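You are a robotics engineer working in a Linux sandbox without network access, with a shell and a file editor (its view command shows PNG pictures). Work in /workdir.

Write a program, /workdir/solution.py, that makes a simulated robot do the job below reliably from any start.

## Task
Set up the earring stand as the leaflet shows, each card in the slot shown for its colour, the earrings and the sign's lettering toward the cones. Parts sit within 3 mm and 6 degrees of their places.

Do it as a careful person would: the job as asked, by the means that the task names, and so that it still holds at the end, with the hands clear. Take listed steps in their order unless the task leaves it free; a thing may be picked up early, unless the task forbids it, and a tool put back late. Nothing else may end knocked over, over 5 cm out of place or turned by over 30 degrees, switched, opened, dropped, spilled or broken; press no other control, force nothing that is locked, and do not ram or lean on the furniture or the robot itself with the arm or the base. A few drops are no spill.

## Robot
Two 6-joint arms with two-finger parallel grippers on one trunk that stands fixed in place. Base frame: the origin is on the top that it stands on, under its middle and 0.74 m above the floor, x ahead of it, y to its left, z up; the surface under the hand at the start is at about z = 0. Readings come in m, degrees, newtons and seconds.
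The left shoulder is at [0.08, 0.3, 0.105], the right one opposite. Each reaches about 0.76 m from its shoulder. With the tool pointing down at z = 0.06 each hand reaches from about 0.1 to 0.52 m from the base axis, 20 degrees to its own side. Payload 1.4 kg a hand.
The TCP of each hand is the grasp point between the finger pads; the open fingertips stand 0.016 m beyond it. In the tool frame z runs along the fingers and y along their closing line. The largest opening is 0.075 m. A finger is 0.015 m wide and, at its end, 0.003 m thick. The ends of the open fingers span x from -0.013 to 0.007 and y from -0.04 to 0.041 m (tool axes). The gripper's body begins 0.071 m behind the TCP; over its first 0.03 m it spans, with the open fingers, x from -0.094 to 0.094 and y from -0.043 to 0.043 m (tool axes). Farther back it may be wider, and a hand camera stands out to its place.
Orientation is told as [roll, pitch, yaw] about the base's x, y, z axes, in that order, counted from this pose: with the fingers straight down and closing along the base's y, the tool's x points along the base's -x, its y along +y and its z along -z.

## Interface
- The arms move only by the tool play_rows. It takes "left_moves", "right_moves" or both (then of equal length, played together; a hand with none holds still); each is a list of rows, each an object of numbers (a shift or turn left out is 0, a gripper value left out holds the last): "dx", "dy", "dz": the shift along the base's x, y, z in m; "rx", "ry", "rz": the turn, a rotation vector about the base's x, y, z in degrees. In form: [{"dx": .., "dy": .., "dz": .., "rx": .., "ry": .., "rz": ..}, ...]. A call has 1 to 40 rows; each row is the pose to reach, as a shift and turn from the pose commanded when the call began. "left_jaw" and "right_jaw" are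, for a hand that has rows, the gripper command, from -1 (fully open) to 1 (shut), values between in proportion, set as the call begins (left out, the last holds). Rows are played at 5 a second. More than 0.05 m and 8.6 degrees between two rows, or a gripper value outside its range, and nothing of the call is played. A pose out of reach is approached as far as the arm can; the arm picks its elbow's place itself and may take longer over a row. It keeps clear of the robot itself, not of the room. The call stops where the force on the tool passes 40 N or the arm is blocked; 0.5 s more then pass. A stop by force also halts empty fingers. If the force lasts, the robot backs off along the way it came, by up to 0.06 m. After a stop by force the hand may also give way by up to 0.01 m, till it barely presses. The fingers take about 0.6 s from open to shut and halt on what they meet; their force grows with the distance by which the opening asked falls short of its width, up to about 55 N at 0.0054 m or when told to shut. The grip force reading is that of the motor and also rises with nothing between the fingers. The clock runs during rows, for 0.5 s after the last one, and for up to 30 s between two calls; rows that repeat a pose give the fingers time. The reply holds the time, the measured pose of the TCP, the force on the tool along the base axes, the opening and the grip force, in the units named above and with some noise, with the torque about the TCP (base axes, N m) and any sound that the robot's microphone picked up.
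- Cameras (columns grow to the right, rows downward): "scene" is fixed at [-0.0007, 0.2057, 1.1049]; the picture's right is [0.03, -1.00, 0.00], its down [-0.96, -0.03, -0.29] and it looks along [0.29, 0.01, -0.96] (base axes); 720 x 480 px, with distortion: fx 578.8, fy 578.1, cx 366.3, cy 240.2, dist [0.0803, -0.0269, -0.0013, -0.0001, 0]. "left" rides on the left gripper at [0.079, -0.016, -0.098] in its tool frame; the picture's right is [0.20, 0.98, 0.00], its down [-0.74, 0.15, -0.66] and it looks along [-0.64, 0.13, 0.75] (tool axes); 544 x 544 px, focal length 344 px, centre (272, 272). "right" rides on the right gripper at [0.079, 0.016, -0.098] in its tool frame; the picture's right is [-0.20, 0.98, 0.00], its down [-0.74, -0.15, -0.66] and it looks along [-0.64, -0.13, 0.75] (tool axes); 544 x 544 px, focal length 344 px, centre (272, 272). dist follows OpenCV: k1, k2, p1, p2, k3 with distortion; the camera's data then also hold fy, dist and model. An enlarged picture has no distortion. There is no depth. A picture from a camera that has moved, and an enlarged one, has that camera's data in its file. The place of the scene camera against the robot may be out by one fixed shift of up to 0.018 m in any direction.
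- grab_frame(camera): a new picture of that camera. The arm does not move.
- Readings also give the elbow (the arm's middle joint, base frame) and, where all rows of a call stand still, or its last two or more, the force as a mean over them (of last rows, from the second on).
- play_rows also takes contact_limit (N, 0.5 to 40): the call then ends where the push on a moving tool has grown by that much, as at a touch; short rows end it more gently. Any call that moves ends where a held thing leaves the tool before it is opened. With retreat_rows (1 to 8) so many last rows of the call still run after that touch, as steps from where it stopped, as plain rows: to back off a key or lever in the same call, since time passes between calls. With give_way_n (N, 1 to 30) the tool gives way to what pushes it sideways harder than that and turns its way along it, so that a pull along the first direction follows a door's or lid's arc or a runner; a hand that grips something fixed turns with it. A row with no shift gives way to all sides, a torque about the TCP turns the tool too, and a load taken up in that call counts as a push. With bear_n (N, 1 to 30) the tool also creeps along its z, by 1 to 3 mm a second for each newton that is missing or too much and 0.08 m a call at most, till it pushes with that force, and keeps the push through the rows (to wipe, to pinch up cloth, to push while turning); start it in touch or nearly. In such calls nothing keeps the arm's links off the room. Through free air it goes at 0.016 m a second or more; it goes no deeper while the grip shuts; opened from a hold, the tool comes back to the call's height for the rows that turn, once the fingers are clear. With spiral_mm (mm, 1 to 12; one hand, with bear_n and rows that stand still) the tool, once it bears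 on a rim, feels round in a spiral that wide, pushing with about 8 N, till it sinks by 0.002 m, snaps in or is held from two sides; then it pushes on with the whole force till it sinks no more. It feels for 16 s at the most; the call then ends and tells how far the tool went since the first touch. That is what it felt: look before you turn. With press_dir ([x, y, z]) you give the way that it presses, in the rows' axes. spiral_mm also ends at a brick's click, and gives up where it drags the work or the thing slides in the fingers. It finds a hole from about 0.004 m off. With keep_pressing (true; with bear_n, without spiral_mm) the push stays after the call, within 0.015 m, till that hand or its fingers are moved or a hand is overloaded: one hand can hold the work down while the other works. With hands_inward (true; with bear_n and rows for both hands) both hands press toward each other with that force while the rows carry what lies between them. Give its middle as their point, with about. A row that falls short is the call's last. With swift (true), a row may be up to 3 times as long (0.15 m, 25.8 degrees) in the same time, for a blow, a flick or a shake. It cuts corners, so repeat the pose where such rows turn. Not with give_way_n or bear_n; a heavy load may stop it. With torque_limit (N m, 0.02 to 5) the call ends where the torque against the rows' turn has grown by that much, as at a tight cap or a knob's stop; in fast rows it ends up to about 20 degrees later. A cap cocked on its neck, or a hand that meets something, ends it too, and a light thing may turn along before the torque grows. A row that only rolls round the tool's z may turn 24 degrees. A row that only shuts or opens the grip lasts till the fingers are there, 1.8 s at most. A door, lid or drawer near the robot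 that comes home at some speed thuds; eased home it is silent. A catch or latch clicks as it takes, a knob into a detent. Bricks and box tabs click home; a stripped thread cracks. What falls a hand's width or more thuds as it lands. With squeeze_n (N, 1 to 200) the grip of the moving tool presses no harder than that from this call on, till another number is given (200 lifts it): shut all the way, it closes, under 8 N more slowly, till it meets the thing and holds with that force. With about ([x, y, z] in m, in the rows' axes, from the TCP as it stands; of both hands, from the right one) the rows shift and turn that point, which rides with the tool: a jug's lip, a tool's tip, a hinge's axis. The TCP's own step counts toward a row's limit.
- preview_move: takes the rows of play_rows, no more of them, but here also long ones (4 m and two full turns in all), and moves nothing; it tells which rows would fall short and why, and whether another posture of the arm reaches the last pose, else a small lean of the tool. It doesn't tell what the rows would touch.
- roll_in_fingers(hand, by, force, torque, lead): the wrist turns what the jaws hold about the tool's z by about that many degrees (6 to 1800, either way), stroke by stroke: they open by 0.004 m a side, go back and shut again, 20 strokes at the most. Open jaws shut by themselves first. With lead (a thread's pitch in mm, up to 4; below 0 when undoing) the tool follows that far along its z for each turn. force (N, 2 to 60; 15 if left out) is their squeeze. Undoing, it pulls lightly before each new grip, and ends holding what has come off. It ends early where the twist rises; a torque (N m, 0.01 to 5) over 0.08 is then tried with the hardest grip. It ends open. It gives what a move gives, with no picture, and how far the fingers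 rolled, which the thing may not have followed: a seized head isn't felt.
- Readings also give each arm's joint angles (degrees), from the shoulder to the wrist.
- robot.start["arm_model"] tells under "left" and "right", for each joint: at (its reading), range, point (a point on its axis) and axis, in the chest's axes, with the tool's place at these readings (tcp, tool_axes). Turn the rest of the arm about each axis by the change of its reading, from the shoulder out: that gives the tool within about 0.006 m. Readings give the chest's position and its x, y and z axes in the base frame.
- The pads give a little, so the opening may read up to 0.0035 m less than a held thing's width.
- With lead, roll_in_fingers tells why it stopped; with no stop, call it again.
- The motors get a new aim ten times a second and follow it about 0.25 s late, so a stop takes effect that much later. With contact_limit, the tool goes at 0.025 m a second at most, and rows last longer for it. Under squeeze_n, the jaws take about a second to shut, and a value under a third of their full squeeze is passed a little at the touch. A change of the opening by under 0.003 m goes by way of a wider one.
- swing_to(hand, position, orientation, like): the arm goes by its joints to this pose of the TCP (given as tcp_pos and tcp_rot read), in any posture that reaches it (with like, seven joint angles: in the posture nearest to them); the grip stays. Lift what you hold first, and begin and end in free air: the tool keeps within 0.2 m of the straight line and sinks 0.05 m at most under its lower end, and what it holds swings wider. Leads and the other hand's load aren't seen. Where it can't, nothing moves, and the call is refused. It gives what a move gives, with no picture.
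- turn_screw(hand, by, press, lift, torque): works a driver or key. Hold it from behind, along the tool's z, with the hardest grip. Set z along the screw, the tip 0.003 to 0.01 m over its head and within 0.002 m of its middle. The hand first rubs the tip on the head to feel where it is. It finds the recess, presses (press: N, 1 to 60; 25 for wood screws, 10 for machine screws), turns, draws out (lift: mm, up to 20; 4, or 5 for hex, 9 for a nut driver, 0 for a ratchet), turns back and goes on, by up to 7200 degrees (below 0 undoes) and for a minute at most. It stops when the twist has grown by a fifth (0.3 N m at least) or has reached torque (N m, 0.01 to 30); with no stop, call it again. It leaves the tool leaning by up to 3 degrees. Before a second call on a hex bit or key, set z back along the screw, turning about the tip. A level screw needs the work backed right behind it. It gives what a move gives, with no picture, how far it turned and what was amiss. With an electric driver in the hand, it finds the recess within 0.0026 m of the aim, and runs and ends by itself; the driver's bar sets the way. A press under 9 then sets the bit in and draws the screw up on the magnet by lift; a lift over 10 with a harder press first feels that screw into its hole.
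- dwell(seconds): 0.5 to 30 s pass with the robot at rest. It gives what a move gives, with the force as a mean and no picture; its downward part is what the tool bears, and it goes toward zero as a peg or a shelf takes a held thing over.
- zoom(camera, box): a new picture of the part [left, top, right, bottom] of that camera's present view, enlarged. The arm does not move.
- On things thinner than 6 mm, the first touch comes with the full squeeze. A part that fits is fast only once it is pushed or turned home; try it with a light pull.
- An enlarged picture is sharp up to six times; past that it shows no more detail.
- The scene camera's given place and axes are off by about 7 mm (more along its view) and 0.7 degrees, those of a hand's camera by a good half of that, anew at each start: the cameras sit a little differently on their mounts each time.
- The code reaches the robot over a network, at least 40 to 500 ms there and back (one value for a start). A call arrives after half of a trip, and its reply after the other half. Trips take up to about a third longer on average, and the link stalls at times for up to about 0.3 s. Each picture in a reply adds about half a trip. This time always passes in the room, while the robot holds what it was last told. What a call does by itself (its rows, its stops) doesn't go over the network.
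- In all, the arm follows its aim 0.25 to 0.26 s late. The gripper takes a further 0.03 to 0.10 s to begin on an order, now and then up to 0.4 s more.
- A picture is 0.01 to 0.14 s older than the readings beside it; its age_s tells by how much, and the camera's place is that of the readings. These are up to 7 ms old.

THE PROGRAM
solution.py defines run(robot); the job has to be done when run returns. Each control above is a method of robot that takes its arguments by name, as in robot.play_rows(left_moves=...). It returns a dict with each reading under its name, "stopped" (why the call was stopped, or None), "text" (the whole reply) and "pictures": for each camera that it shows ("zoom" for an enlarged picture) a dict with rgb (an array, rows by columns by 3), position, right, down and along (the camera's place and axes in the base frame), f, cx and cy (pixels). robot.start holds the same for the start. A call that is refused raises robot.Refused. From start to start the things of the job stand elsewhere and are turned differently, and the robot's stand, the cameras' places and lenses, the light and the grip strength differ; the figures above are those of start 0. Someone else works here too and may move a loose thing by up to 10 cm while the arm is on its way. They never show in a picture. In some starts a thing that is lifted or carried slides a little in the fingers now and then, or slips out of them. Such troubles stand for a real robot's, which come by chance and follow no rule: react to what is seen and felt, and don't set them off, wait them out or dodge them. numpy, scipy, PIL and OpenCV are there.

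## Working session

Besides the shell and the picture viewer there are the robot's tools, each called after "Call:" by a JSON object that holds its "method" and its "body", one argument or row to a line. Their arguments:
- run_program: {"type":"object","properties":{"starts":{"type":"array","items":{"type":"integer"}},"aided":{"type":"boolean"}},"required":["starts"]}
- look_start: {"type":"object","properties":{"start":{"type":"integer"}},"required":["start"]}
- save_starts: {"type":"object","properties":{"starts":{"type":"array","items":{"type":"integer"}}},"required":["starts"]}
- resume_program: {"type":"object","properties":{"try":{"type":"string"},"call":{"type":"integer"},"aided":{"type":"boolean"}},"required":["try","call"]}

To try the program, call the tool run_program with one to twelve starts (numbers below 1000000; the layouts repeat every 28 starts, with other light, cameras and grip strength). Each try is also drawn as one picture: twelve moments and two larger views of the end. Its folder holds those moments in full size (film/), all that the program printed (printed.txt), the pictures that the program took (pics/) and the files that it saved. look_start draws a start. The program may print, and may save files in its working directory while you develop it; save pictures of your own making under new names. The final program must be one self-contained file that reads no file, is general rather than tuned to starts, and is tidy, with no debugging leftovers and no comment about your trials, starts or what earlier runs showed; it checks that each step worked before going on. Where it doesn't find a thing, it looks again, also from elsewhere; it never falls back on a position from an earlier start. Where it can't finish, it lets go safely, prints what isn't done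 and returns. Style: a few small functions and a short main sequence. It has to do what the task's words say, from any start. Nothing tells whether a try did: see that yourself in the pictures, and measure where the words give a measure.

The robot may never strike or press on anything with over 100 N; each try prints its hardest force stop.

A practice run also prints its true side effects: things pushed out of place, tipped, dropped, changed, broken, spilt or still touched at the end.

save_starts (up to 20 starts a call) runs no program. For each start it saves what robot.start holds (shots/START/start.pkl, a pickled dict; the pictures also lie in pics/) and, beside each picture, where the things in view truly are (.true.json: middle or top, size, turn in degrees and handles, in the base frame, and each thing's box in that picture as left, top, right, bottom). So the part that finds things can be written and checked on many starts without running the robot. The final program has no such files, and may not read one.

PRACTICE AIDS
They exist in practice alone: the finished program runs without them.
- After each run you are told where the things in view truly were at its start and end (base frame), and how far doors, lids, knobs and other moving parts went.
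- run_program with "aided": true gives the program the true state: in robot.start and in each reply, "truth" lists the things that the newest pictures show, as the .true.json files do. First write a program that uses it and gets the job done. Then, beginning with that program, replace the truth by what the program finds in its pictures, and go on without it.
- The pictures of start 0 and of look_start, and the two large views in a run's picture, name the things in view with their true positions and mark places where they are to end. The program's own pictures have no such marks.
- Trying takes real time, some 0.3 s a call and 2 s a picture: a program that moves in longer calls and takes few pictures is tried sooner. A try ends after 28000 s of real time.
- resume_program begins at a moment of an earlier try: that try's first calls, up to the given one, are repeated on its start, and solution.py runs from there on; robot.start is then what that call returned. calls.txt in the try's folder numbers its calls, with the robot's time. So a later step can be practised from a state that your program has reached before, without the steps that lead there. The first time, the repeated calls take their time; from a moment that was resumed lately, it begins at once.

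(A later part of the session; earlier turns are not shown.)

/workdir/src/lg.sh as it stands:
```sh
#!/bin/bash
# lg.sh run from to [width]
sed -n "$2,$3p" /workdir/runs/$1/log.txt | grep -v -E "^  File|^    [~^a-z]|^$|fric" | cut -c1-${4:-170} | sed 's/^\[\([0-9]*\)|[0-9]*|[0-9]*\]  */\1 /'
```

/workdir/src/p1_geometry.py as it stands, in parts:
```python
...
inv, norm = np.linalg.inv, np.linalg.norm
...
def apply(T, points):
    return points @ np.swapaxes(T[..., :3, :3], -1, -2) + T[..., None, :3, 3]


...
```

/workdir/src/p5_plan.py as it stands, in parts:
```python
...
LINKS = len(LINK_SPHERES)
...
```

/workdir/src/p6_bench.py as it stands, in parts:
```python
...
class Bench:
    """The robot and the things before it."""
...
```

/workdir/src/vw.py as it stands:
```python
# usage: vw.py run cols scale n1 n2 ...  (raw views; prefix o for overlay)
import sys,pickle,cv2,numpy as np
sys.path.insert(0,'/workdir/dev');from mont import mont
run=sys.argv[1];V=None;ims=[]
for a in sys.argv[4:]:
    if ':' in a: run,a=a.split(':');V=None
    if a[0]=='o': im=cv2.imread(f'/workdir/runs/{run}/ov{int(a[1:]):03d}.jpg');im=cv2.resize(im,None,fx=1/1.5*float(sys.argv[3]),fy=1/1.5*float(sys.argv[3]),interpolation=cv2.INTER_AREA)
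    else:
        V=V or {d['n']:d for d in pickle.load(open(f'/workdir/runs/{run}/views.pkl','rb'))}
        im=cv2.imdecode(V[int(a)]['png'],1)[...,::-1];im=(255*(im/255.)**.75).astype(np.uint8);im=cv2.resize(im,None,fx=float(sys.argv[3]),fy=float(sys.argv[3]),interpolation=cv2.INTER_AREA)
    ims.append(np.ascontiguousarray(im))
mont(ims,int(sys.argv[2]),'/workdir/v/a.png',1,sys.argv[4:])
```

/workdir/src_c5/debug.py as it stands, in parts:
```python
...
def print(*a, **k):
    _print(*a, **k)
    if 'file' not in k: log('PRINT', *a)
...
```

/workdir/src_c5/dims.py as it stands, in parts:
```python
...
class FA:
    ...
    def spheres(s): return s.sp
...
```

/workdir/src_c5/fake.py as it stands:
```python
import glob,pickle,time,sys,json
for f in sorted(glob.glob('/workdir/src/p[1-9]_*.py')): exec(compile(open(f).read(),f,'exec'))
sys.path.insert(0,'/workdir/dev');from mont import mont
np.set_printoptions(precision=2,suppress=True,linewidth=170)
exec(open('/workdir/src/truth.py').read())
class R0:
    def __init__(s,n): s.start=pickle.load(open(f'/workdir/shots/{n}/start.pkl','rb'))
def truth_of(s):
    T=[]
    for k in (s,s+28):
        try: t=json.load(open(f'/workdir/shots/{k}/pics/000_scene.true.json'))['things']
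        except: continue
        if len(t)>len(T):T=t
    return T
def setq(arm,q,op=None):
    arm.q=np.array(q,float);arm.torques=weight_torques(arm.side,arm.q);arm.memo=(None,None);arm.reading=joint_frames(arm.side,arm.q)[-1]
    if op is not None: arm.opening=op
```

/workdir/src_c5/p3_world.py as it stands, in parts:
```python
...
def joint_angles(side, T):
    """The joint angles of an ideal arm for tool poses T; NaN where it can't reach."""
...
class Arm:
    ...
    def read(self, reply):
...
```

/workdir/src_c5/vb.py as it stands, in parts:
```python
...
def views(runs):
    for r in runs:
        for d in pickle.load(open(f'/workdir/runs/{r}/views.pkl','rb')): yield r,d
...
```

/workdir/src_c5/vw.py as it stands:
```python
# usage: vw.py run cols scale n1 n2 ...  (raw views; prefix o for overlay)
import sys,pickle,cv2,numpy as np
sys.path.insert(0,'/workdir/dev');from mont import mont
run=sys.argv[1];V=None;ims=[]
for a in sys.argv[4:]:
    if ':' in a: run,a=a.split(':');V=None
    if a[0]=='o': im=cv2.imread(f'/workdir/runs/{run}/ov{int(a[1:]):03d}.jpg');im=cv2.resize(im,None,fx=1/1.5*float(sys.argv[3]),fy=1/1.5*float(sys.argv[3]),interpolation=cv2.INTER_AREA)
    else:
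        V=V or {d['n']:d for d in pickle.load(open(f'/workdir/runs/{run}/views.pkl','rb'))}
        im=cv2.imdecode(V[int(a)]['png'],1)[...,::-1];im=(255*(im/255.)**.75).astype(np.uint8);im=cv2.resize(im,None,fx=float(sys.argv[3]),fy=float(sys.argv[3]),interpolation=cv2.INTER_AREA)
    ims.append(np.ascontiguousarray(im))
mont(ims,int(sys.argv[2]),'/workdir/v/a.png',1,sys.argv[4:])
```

```bash
cd /workdir/runs; ../src/lg.sh 018_start51 128 141 200 | head -12; ../src/lg.sh 018_start34 128 160 170 | head -14; grep -n -B14 "RECOVER" 018_start33/log.txt | grep -E "ov[0-9]" | cut -c1-170;  grep -n -A22 "RECOVER" 018_start53/log.txt | grep -E "line [0-9]+, in" | cut -c1-70; cd ../src; python - <<'E'
exec(open('/workdir/src/dims.py').read().split("if __name__")[0])
d=[d for d in pickle.load(open('/workdir/runs/018_start42/views.pkl','rb')) if d['n']==56][0]
F=[T for n,T,p in d['things'] if n=='finger'];T=F[0].copy();T[:3,3]=(F[0][:3,3]+F[1][:3,3])/2
q=joint_angles(1,T);print(q)
b=Bench(R0(14));a=b.arms[0];setq(a,q,.022);R=[X for n,X,p in d['things'] if n=='rail' and p=='left'][0]
load=apply(inv(T)@R,b.rails[0].kind.filling);m,r=a.spheres(q,None,load);G=cdist(m[LINKS:],m[:LINKS])-r[LINKS:,None]-r[:LINKS]
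print('hand',G[:-len(load)].min(0)*1e3,'\nload',G[-len(load):].min(0)*1e3)
print(R0(14).start['arm_model']['left'])
E
python vw.py 018_start41 4 0.6 1 3 17 14 018_start43:1 3 018_start42:56 57
```

```text
82 TAKE side left at [ 0. 30. 78.] z [ 0.   0.5 -0.9] x [0.  0.9 0.5]
83 jaws l 32.0 -> 32.3 0.1
84 l 24 follow err [-1.2 -0.7  3.7] F [-0.7, 0.3, 0.8] op 32.3  
85 ov34 left plin87 part99 side89 *side95 rail99 sign100 
86 l 12 follow err [0.7 0.3 0.1] F [2.4, -0.8, 0.0] op 32.3  
87 jaws l 0.0 -> 5.6 33.1
88 l 4 glide err [-0.3 -0.7 -3.2] F [-0.3, 0.8, -0.3] op 5.6  
89 ov35 left part88 side93 rail95 sign100 *side86 
89 INSERT side
90 l 30 follow err [ 0.7  1.1 -0.5] F [2.1, 0.1, -0.1] op 5.6 rel [-2.4 -0.9 37.8 -0.3  0.4 -0.7] 
91 ov36 left plin100 *side87 rel [-2.2 -1.1 37.4 -0.3  0.4 -0.7]
91 Traceback (most recent call last):
90 l 27 follow err [ 0.6 -0.4  1.7] F [1.8, -0.5, 0.0] op 31.5  
91 ov37 left part92 *side72 rail91 sign82 
92 l 7 follow err [ 0.9 -1.   0.6] F [-0.4, -0.5, 0.0] op 31.5  
93 jaws l 0.0 -> 5.5 32.5
94 l 4 glide err [-0.5 -0.4 -0.7] F [-0.4, 1.2, -0.4] op 5.5  
95 ov38 left part72 rail73 sign76 *side94 
95 INSERT side
97 l 31 follow err [-0.1  1.8 -1.8] F [0.1, 0.8, 0.1] op 5.5 rel [ -4.4 -11.1  33.9  -0.6  -0.5   1. ] 
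98 ov39 left plin99 card58 *side96 yell75 oran93 blac100 red 100 whit77 gree100 pink72 rel [ -4.6 -11.2  33.7  -0.2  -0.6   1. ]
99 ov40 scene *plin58 card100 part98 side73 rail75 rail78 rel [ -4.7 -10.4  33.4  -0.   -0.4   0.9]
99 RECOVER side  call last):
<run_path>.Trouble: the plinth isn't where it was
100 ov41 left plin100 card58 *side87 yell77 blue100 oran87 blac100 red 100 whit64 gree94 pink72 
101 jaws r 75.0 -> 75.1 0.3
117-[80|595|104]   ov32 left plin96 part100 *side77 sign89 
122-[85|614|105]   ov33 left plin97 part82 sign81 *side93 
125-[87|630|107]   ov34 left plin89 card71 *side94 gree0 rel [ 9.3  0.3 40.8 -1.  -1.1 -0.8]
126-[88|635|108]   ov35 scene *plin30 part64 side52 side70 rail75 rel [ 9.3  0.4 41.7 -1.1 -1.1 -0.9]
238-  File "solution.py", line 1812, in mount
241-  File "solution.py", line 1754, in set_down
244-  File "solution.py", line 1883, in g
246-  File "solution.py", line 1719, in insert
249-  File "solution.py", line 1274, in travel
[ 99.3  -36.61  66.58  78.92 -50.07   9.17]
hand [297.7  237.34 196.59 155.59 117.52  78.03  64.75  52.14  46.99  12.78  -7.87 -18.39 -12.  ] 
load [270.91 225.43 219.62 219.23 219.49 218.43 218.54 199.95 173.15 154.32 139.83 121.43 108.77]
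{'at': [11.96, 25.44, 0.0, 76.61, 79.21, 89.68, 12.0], 'range': [[-148.0, 173.0], [-88.0, 118.0], [0.0, 0.0], [2.0, 175.0], [-88.0, 88.0], [2.0, 178.0], [-118.0, 118.0]], 'point': [[0.06, 0.3, -0.0409], [0.0796, 0.2958, 0.0], [0.0796, 0.2958, 0.0], [0.1905, 0.2723, 0.2384], [0.4372, 0.2201, 0.246], [0.4742, 0.2123, 0.1711], [0.4348, 0.2204, 0.1367]], 'axis': [[0.0, 0.0, -1.0], [0.2072, 0.9783, 0.0], [0.0, 0.0, 0.0], [0.2072, 0.9783, 0.0], [0.2072, 0.9783, 0.0], [0.9781, -0.2072, -0.0221], [0.0227, 0.0008, 0.9997]], 'slides': [False, False, False, False, False, False, False], 'tcp': [0.3878, 0.2203, 0.0067], 'tool_axes': [[-0.9997, -0.0007, 0.0227], [-0.0007, 1.0, -0.0008], [-0.0227, -0.0008, -0.9997]]}
```

View /workdir/v/a.png

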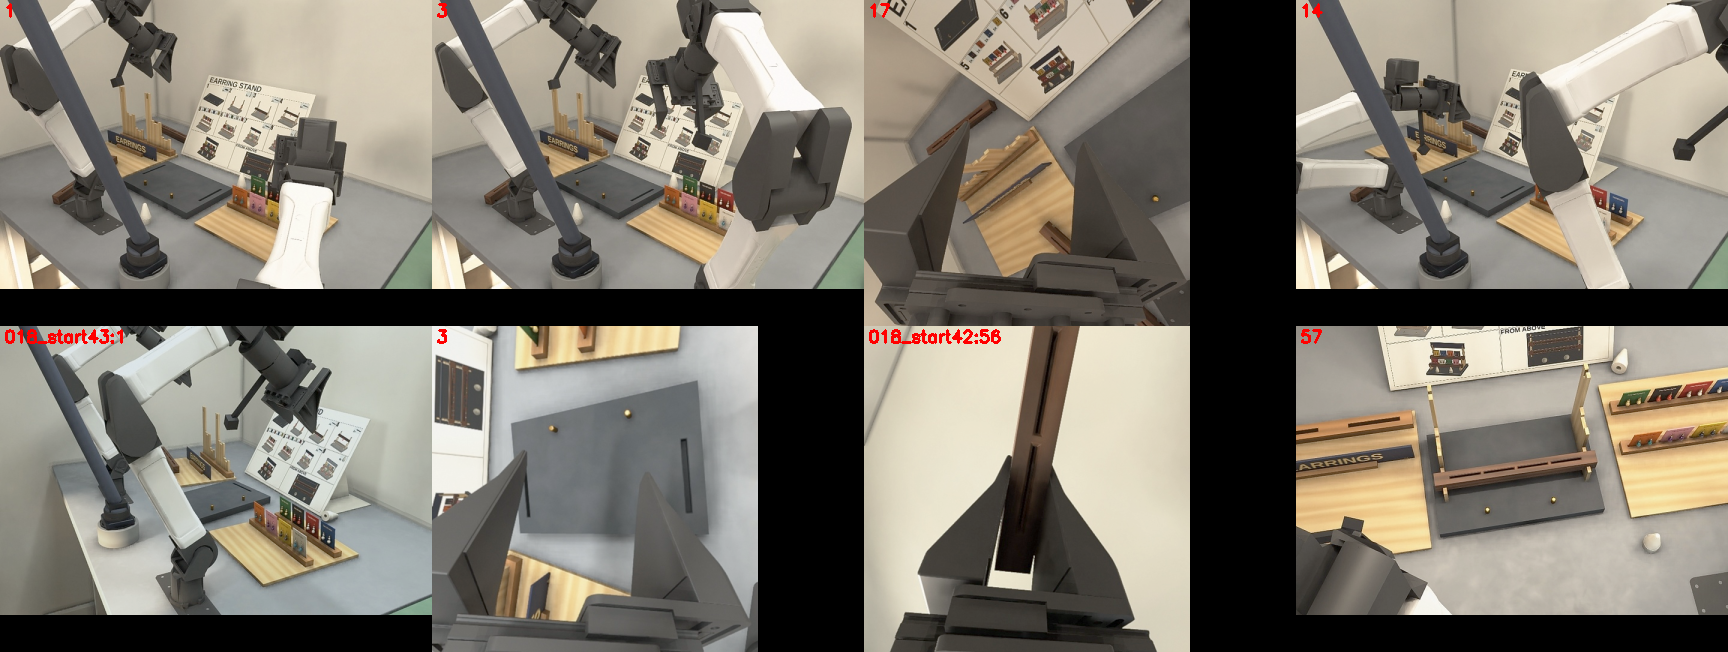

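```bash
cd /workdir/src; wc -l p*.py; cat build.sh; cat p1_geometry.py p2_kit.py
```

```text
  168 p1_geometry.py
   36 p2_kit.py
  217 p3_world.py
  379 p4_vision.py
  313 p5_plan.py
   94 p6_bench.py
  121 p7_act.py
  252 p8_find.py
  282 p9_job.py
 1862 total
#!/bin/bash
# usage: build.sh [extra files...]  (no args = final)
cd /workdir/src; cat p[1-9]_*.py "$@" > /workdir/solution.py; python -c "import ast;ast.parse(open('/workdir/solution.py').read())" && wc -l /workdir/solution.py
"""Sets up the earring stand.

A Kalman filter holds the poses of all things and the errors of the arms and cameras; it is fed by
matching the things' edges in pictures. Each part is found, picked up, passed to the other hand
where needed, felt into its seat and checked there.
Lengths are in m and angles in degrees, except that shapes and spreads are written in mm.
"""
from collections import namedtuple
from contextlib import suppress

import cv2
import numpy as np
from scipy.linalg import block_diag
from scipy.optimize import linear_sum_assignment
from scipy.sparse.csgraph import dijkstra
from scipy.spatial import ConvexHull
from scipy.spatial.distance import cdist
from scipy.spatial.transform import Rotation

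MM, RAD = 1e-3, np.pi / 180
UNITS = np.array([MM, MM, MM, RAD, RAD, RAD])
EYE = np.eye(4)
inv, norm = np.linalg.inv, np.linalg.norm
rng = np.random.default_rng(0)


class Trouble(Exception):
    """A step didn't go as planned."""


class NoWay(Trouble):
    """A move can't be planned; nothing has moved."""


# ---------------------------------------------------------------- geometry

def shift(x=0, y=0, z=0):
    x, y, z = np.broadcast_arrays(x, y, z)
    T = np.zeros(x.shape + (4, 4)) + EYE
    T[..., 0, 3], T[..., 1, 3], T[..., 2, 3] = x, y, z
    return T


def rot(axis, degrees):
    angle = np.asarray(degrees, float) * RAD
    i, j = {"x": (1, 2), "y": (2, 0), "z": (0, 1)}[axis]
    T = np.zeros(angle.shape + (4, 4)) + EYE
    T[..., i, i] = T[..., j, j] = np.cos(angle)
    T[..., j, i], T[..., i, j] = np.sin(angle), -np.sin(angle)
    return T


def twist(v):
    """The pose given by a shift and a rotation vector in radians."""
    T = shift(v[..., 0], v[..., 1], v[..., 2])
    T[..., :3, :3] = Rotation.from_rotvec(v[..., 3:]).as_matrix()
    return T


def change(A, B):
    """The shift and rotation vector, in the outer axes, that lead from pose A to pose B."""
    turn = Rotation.from_matrix(B[..., :3, :3] @ np.swapaxes(A[..., :3, :3], -1, -2))
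    return np.concatenate([B[..., :3, 3] - A[..., :3, 3], turn.as_rotvec()], -1)


def changed(A, v):
    """Pose A after a change as above."""
    return shift(*A[:3, 3]) @ twist(v) @ shift(*-A[:3, 3]) @ A


def apply(T, points):
    return points @ np.swapaxes(T[..., :3, :3], -1, -2) + T[..., None, :3, 3]


def adjoint(T):
    """Carries a small motion from the axes of T to the outer axes."""
    R = T[:3, :3]
    return np.block([[R, np.cross(T[:3, 3], R.T).T], [0 * R, R]])


def box(xs, ys, zs):
    return np.array([(x, y, z) for x in xs for y in ys for z in zs], float)


def span(middle, width):
    return middle - width / 2, middle + width / 2


def slot(x, y, length, width, top):
    """The dark mouth of a slot."""
    return box(span(x, length), span(y, width), (top - 0.1, top + 0.05))


def lathe(profile, x=0, y=0, sides=16):
    angles = np.arange(sides) * 2 * np.pi / sides
    return np.array([(x + r * np.cos(a), y + r * np.sin(a), z) for r, z in profile for a in angles])


def carve(block, *cuts):
    """The boxes that are left of a block when the cuts are taken out."""
    pieces = [np.array(block, float)]
    for cut in np.array(cuts, float):
        rest = []
        for piece in pieces:
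            if (piece[:, 0] >= cut[:, 1]).any() or (piece[:, 1] <= cut[:, 0]).any():
                rest.append(piece)
                continue
            for axis in (2, 1, 0):
                for end in (0, 1):
                    if (cut[axis, end] - piece[axis, end]) * (1 - 2 * end) > 0:
                        rest.append(piece.copy())
                        rest[-1][axis, 1 - end] = piece[axis, end] = cut[axis, end]
        pieces = rest
    return [box(*piece) for piece in pieces]


class Shape:
    """A union of convex pieces, given as (colour, pieces); those without colour are only rough."""

    def __init__(self, *groups):
        planes, colours, edges, corners, self.starts = [], [], [], [], []
        for colour, pieces in groups:
            for points in pieces:
                points = np.array(points, float) * MM
                hull = ConvexHull(points)
                faces, normals = np.unique(hull.equations.round(6) + 0.0, axis=0), hull.equations[:, :3]
                self.starts.append(len(planes))
                planes += list(faces)
                colours += [colour or (np.nan,) * 3] * len(faces)
                corners += list(points)
                edges += [[*points[np.delete(hull.simplices[i], k)], normals[i], normals[j]]
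                          for (i, k), j in np.ndenumerate(hull.neighbors)
                          if colour and j > i and normals[i] @ normals[j] < 0.9999]
        self.planes, self.colours = np.array(planes, np.float32), np.array(colours, float)
        self.edges, self.corners = np.reshape(edges, (-1, 4, 3)), np.array(corners)
        self.piece = np.searchsorted(self.starts, np.arange(len(planes)), "right") - 1
        self.low, self.high = self.corners.min(0), self.corners.max(0)
        self.middle, self.colour = (self.low + self.high) / 2, groups[0][0]
        self.grid = self.filling(np.max(self.high - self.low) / 12)

    def distance(self, points):
        """A lower bound of each point's distance from the shape; below 0 inside."""
        heights = self.planes[:, :3] @ points.T.astype(np.float32) + self.planes[:, 3:]
        return np.maximum.reduceat(heights, self.starts).min(0)

    def filling(self, step):
        """Points that fill the shape, about a step apart."""
        grid = box(*[np.linspace(a, b, int((b - a) / step) + 3) for a, b in zip(self.low, self.high)])
        points = np.vstack([self.corners, grid[self.distance(grid) < 1e-5]])
        return points[np.unique((points / step * 2).round(), axis=0, return_index=True)[1]]

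    def cast(self, origin, rays):
        """How far each ray goes till it meets the shape, and the face that it meets."""
        depth, face = np.full(len(rays), np.inf), np.zeros(len(rays), int)
        with np.errstate(all="ignore"):
            a, b = (self.low - origin) / rays, (self.high - origin) / rays
            near = np.maximum(np.minimum(a, b).max(1), 0) <= np.maximum(a, b).min(1)
            if near.any():
                slope = self.planes[:, :3] @ rays[near].T.astype(np.float32) + np.float32(1e-12)
                hit = -(self.planes @ np.r_[origin, 1]).astype(np.float32)[:, None] / slope
                front = np.where(slope < 0, hit, -np.inf)
                enter = np.maximum.reduceat(front, self.starts)
                leave = np.minimum.reduceat(np.where(slope > 0, hit, np.inf), self.starts)
                enter[(enter > leave) | (enter < 0)] = np.inf
                depth[near] = enter.min(0)
                face[near] = np.where(self.piece[:, None] == enter.argmin(0), front, -np.inf).argmax(0)
        return depth, face


# ---------------------------------------------------------------- the kit

SLATE, OAK, BEECH, WALNUT = (70, 75, 82), (215, 175, 115), (235, 195, 135), (125, 88, 72)
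TEAK, NAVY, BRASS, CHALK = (175, 122, 82), (45, 50, 75), (200, 160, 50), (225, 222, 212)
GREY, BLACK, SHADE, PAPER = (145, 150, 160), (55, 55, 55), (18, 15, 13), (245, 242, 232)
CARD_COLOURS = {"yellow": (218, 175, 46), "blue": (48, 80, 140), "orange": (200, 98, 40), "black": (44, 42, 40),
                "red": (160, 46, 42), "white": (235, 232, 222), "green": (54, 102, 55), "pink": (218, 140, 165)}
ALL = (-999, 999)
CARD_X, SIDE_X, PEG_X = (-84, -28, 28, 84), (-120, 120), (-56, 56)
TOP, FOOT = 2.5, 2.7

PLINTH = Shape((SLATE, [box(span(0, 280), span(0, 184), (FOOT, 22))]),
               (SHADE, [slot(x, 20, 7.4, 91.4, 22) for x in SIDE_X]),
               (BRASS, [lathe([(3, 22), (3, 36)], x, -66, 12) for x in PEG_X]))
SIDE = Shape((OAK, carve((span(0, 6), span(0, 122), (0, 185)),
                         (ALL, (-61, 35.3), (90, 185)), (ALL, (-61, -14.5), (40, 185)),
                         (ALL, span(10, 23.4), (82, 185)), (ALL, span(-38, 23.4), (32, 185)),
                         (ALL, span(48, 5.4), (165.5, 185))) + [box(span(0, 6), span(-2.5, 90), (-15, 0))]))
RAIL = Shape((WALNUT, carve((span(0, 270), span(0, 22), (0, 26)), *[(span(x, 7.4), ALL, (0, 7)) for x in SIDE_X])),
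             (SHADE, [slot(x, 0, 51.4, 4.8, 26) for x in CARD_X]))
SIGN = Shape((NAVY, carve((span(0, 270), span(0, 4), (0, 48)), *[(span(x, 7.4), ALL, (0, 8)) for x in SIDE_X])))
CONE = Shape((CHALK, [lathe([(14, 0), (14, 15), (4, 54)], sides=20)]))
CARDS = {name: Shape((colour, [box(span(0, 48), span(0, 1.5), (0, 64))]),
                     (None, [np.vstack([box(span(x, 8), (-8, -0.75), (17, 34)), box(span(x, 2), (-3, -0.75), [46])])
                             for x in (-10, 10)]))
         for name, colour in CARD_COLOURS.items()}
PART_BOARD = Shape((BEECH, [box(span(0, 290), span(0, 260), (FOOT, 9))]),
                   (TEAK, [box(span(0, 280), span(109, 28), (9, 27))]
                    + [box(span(0, 140), span(y, 9.5), (9, 21.5)) for y in (31.75, 46.25)]))
CARD_BOARD = Shape((BEECH, [box(span(0, 260), span(0, 260), (FOOT, 9))]),
                   (TEAK, [box(span(0, 241), span(y, 22), (9, 23)) for y in (-5, 75)]))
LEAFLET = Shape((PAPER, [[(x, y + back, z) for x in (-210.5, 210.5) for y, z in ((0, FOOT), (146, 265.5)) for back in (0, 1)]]),
                (None, [[(x, y, z) for x in (-170, 170) for y, z in ((5, FOOT), (140, 245), (140, FOOT))]]))
TABLE = Shape((GREY, [box((-300, 1000), (-1200, 1200), (-30, TOP))]))
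```

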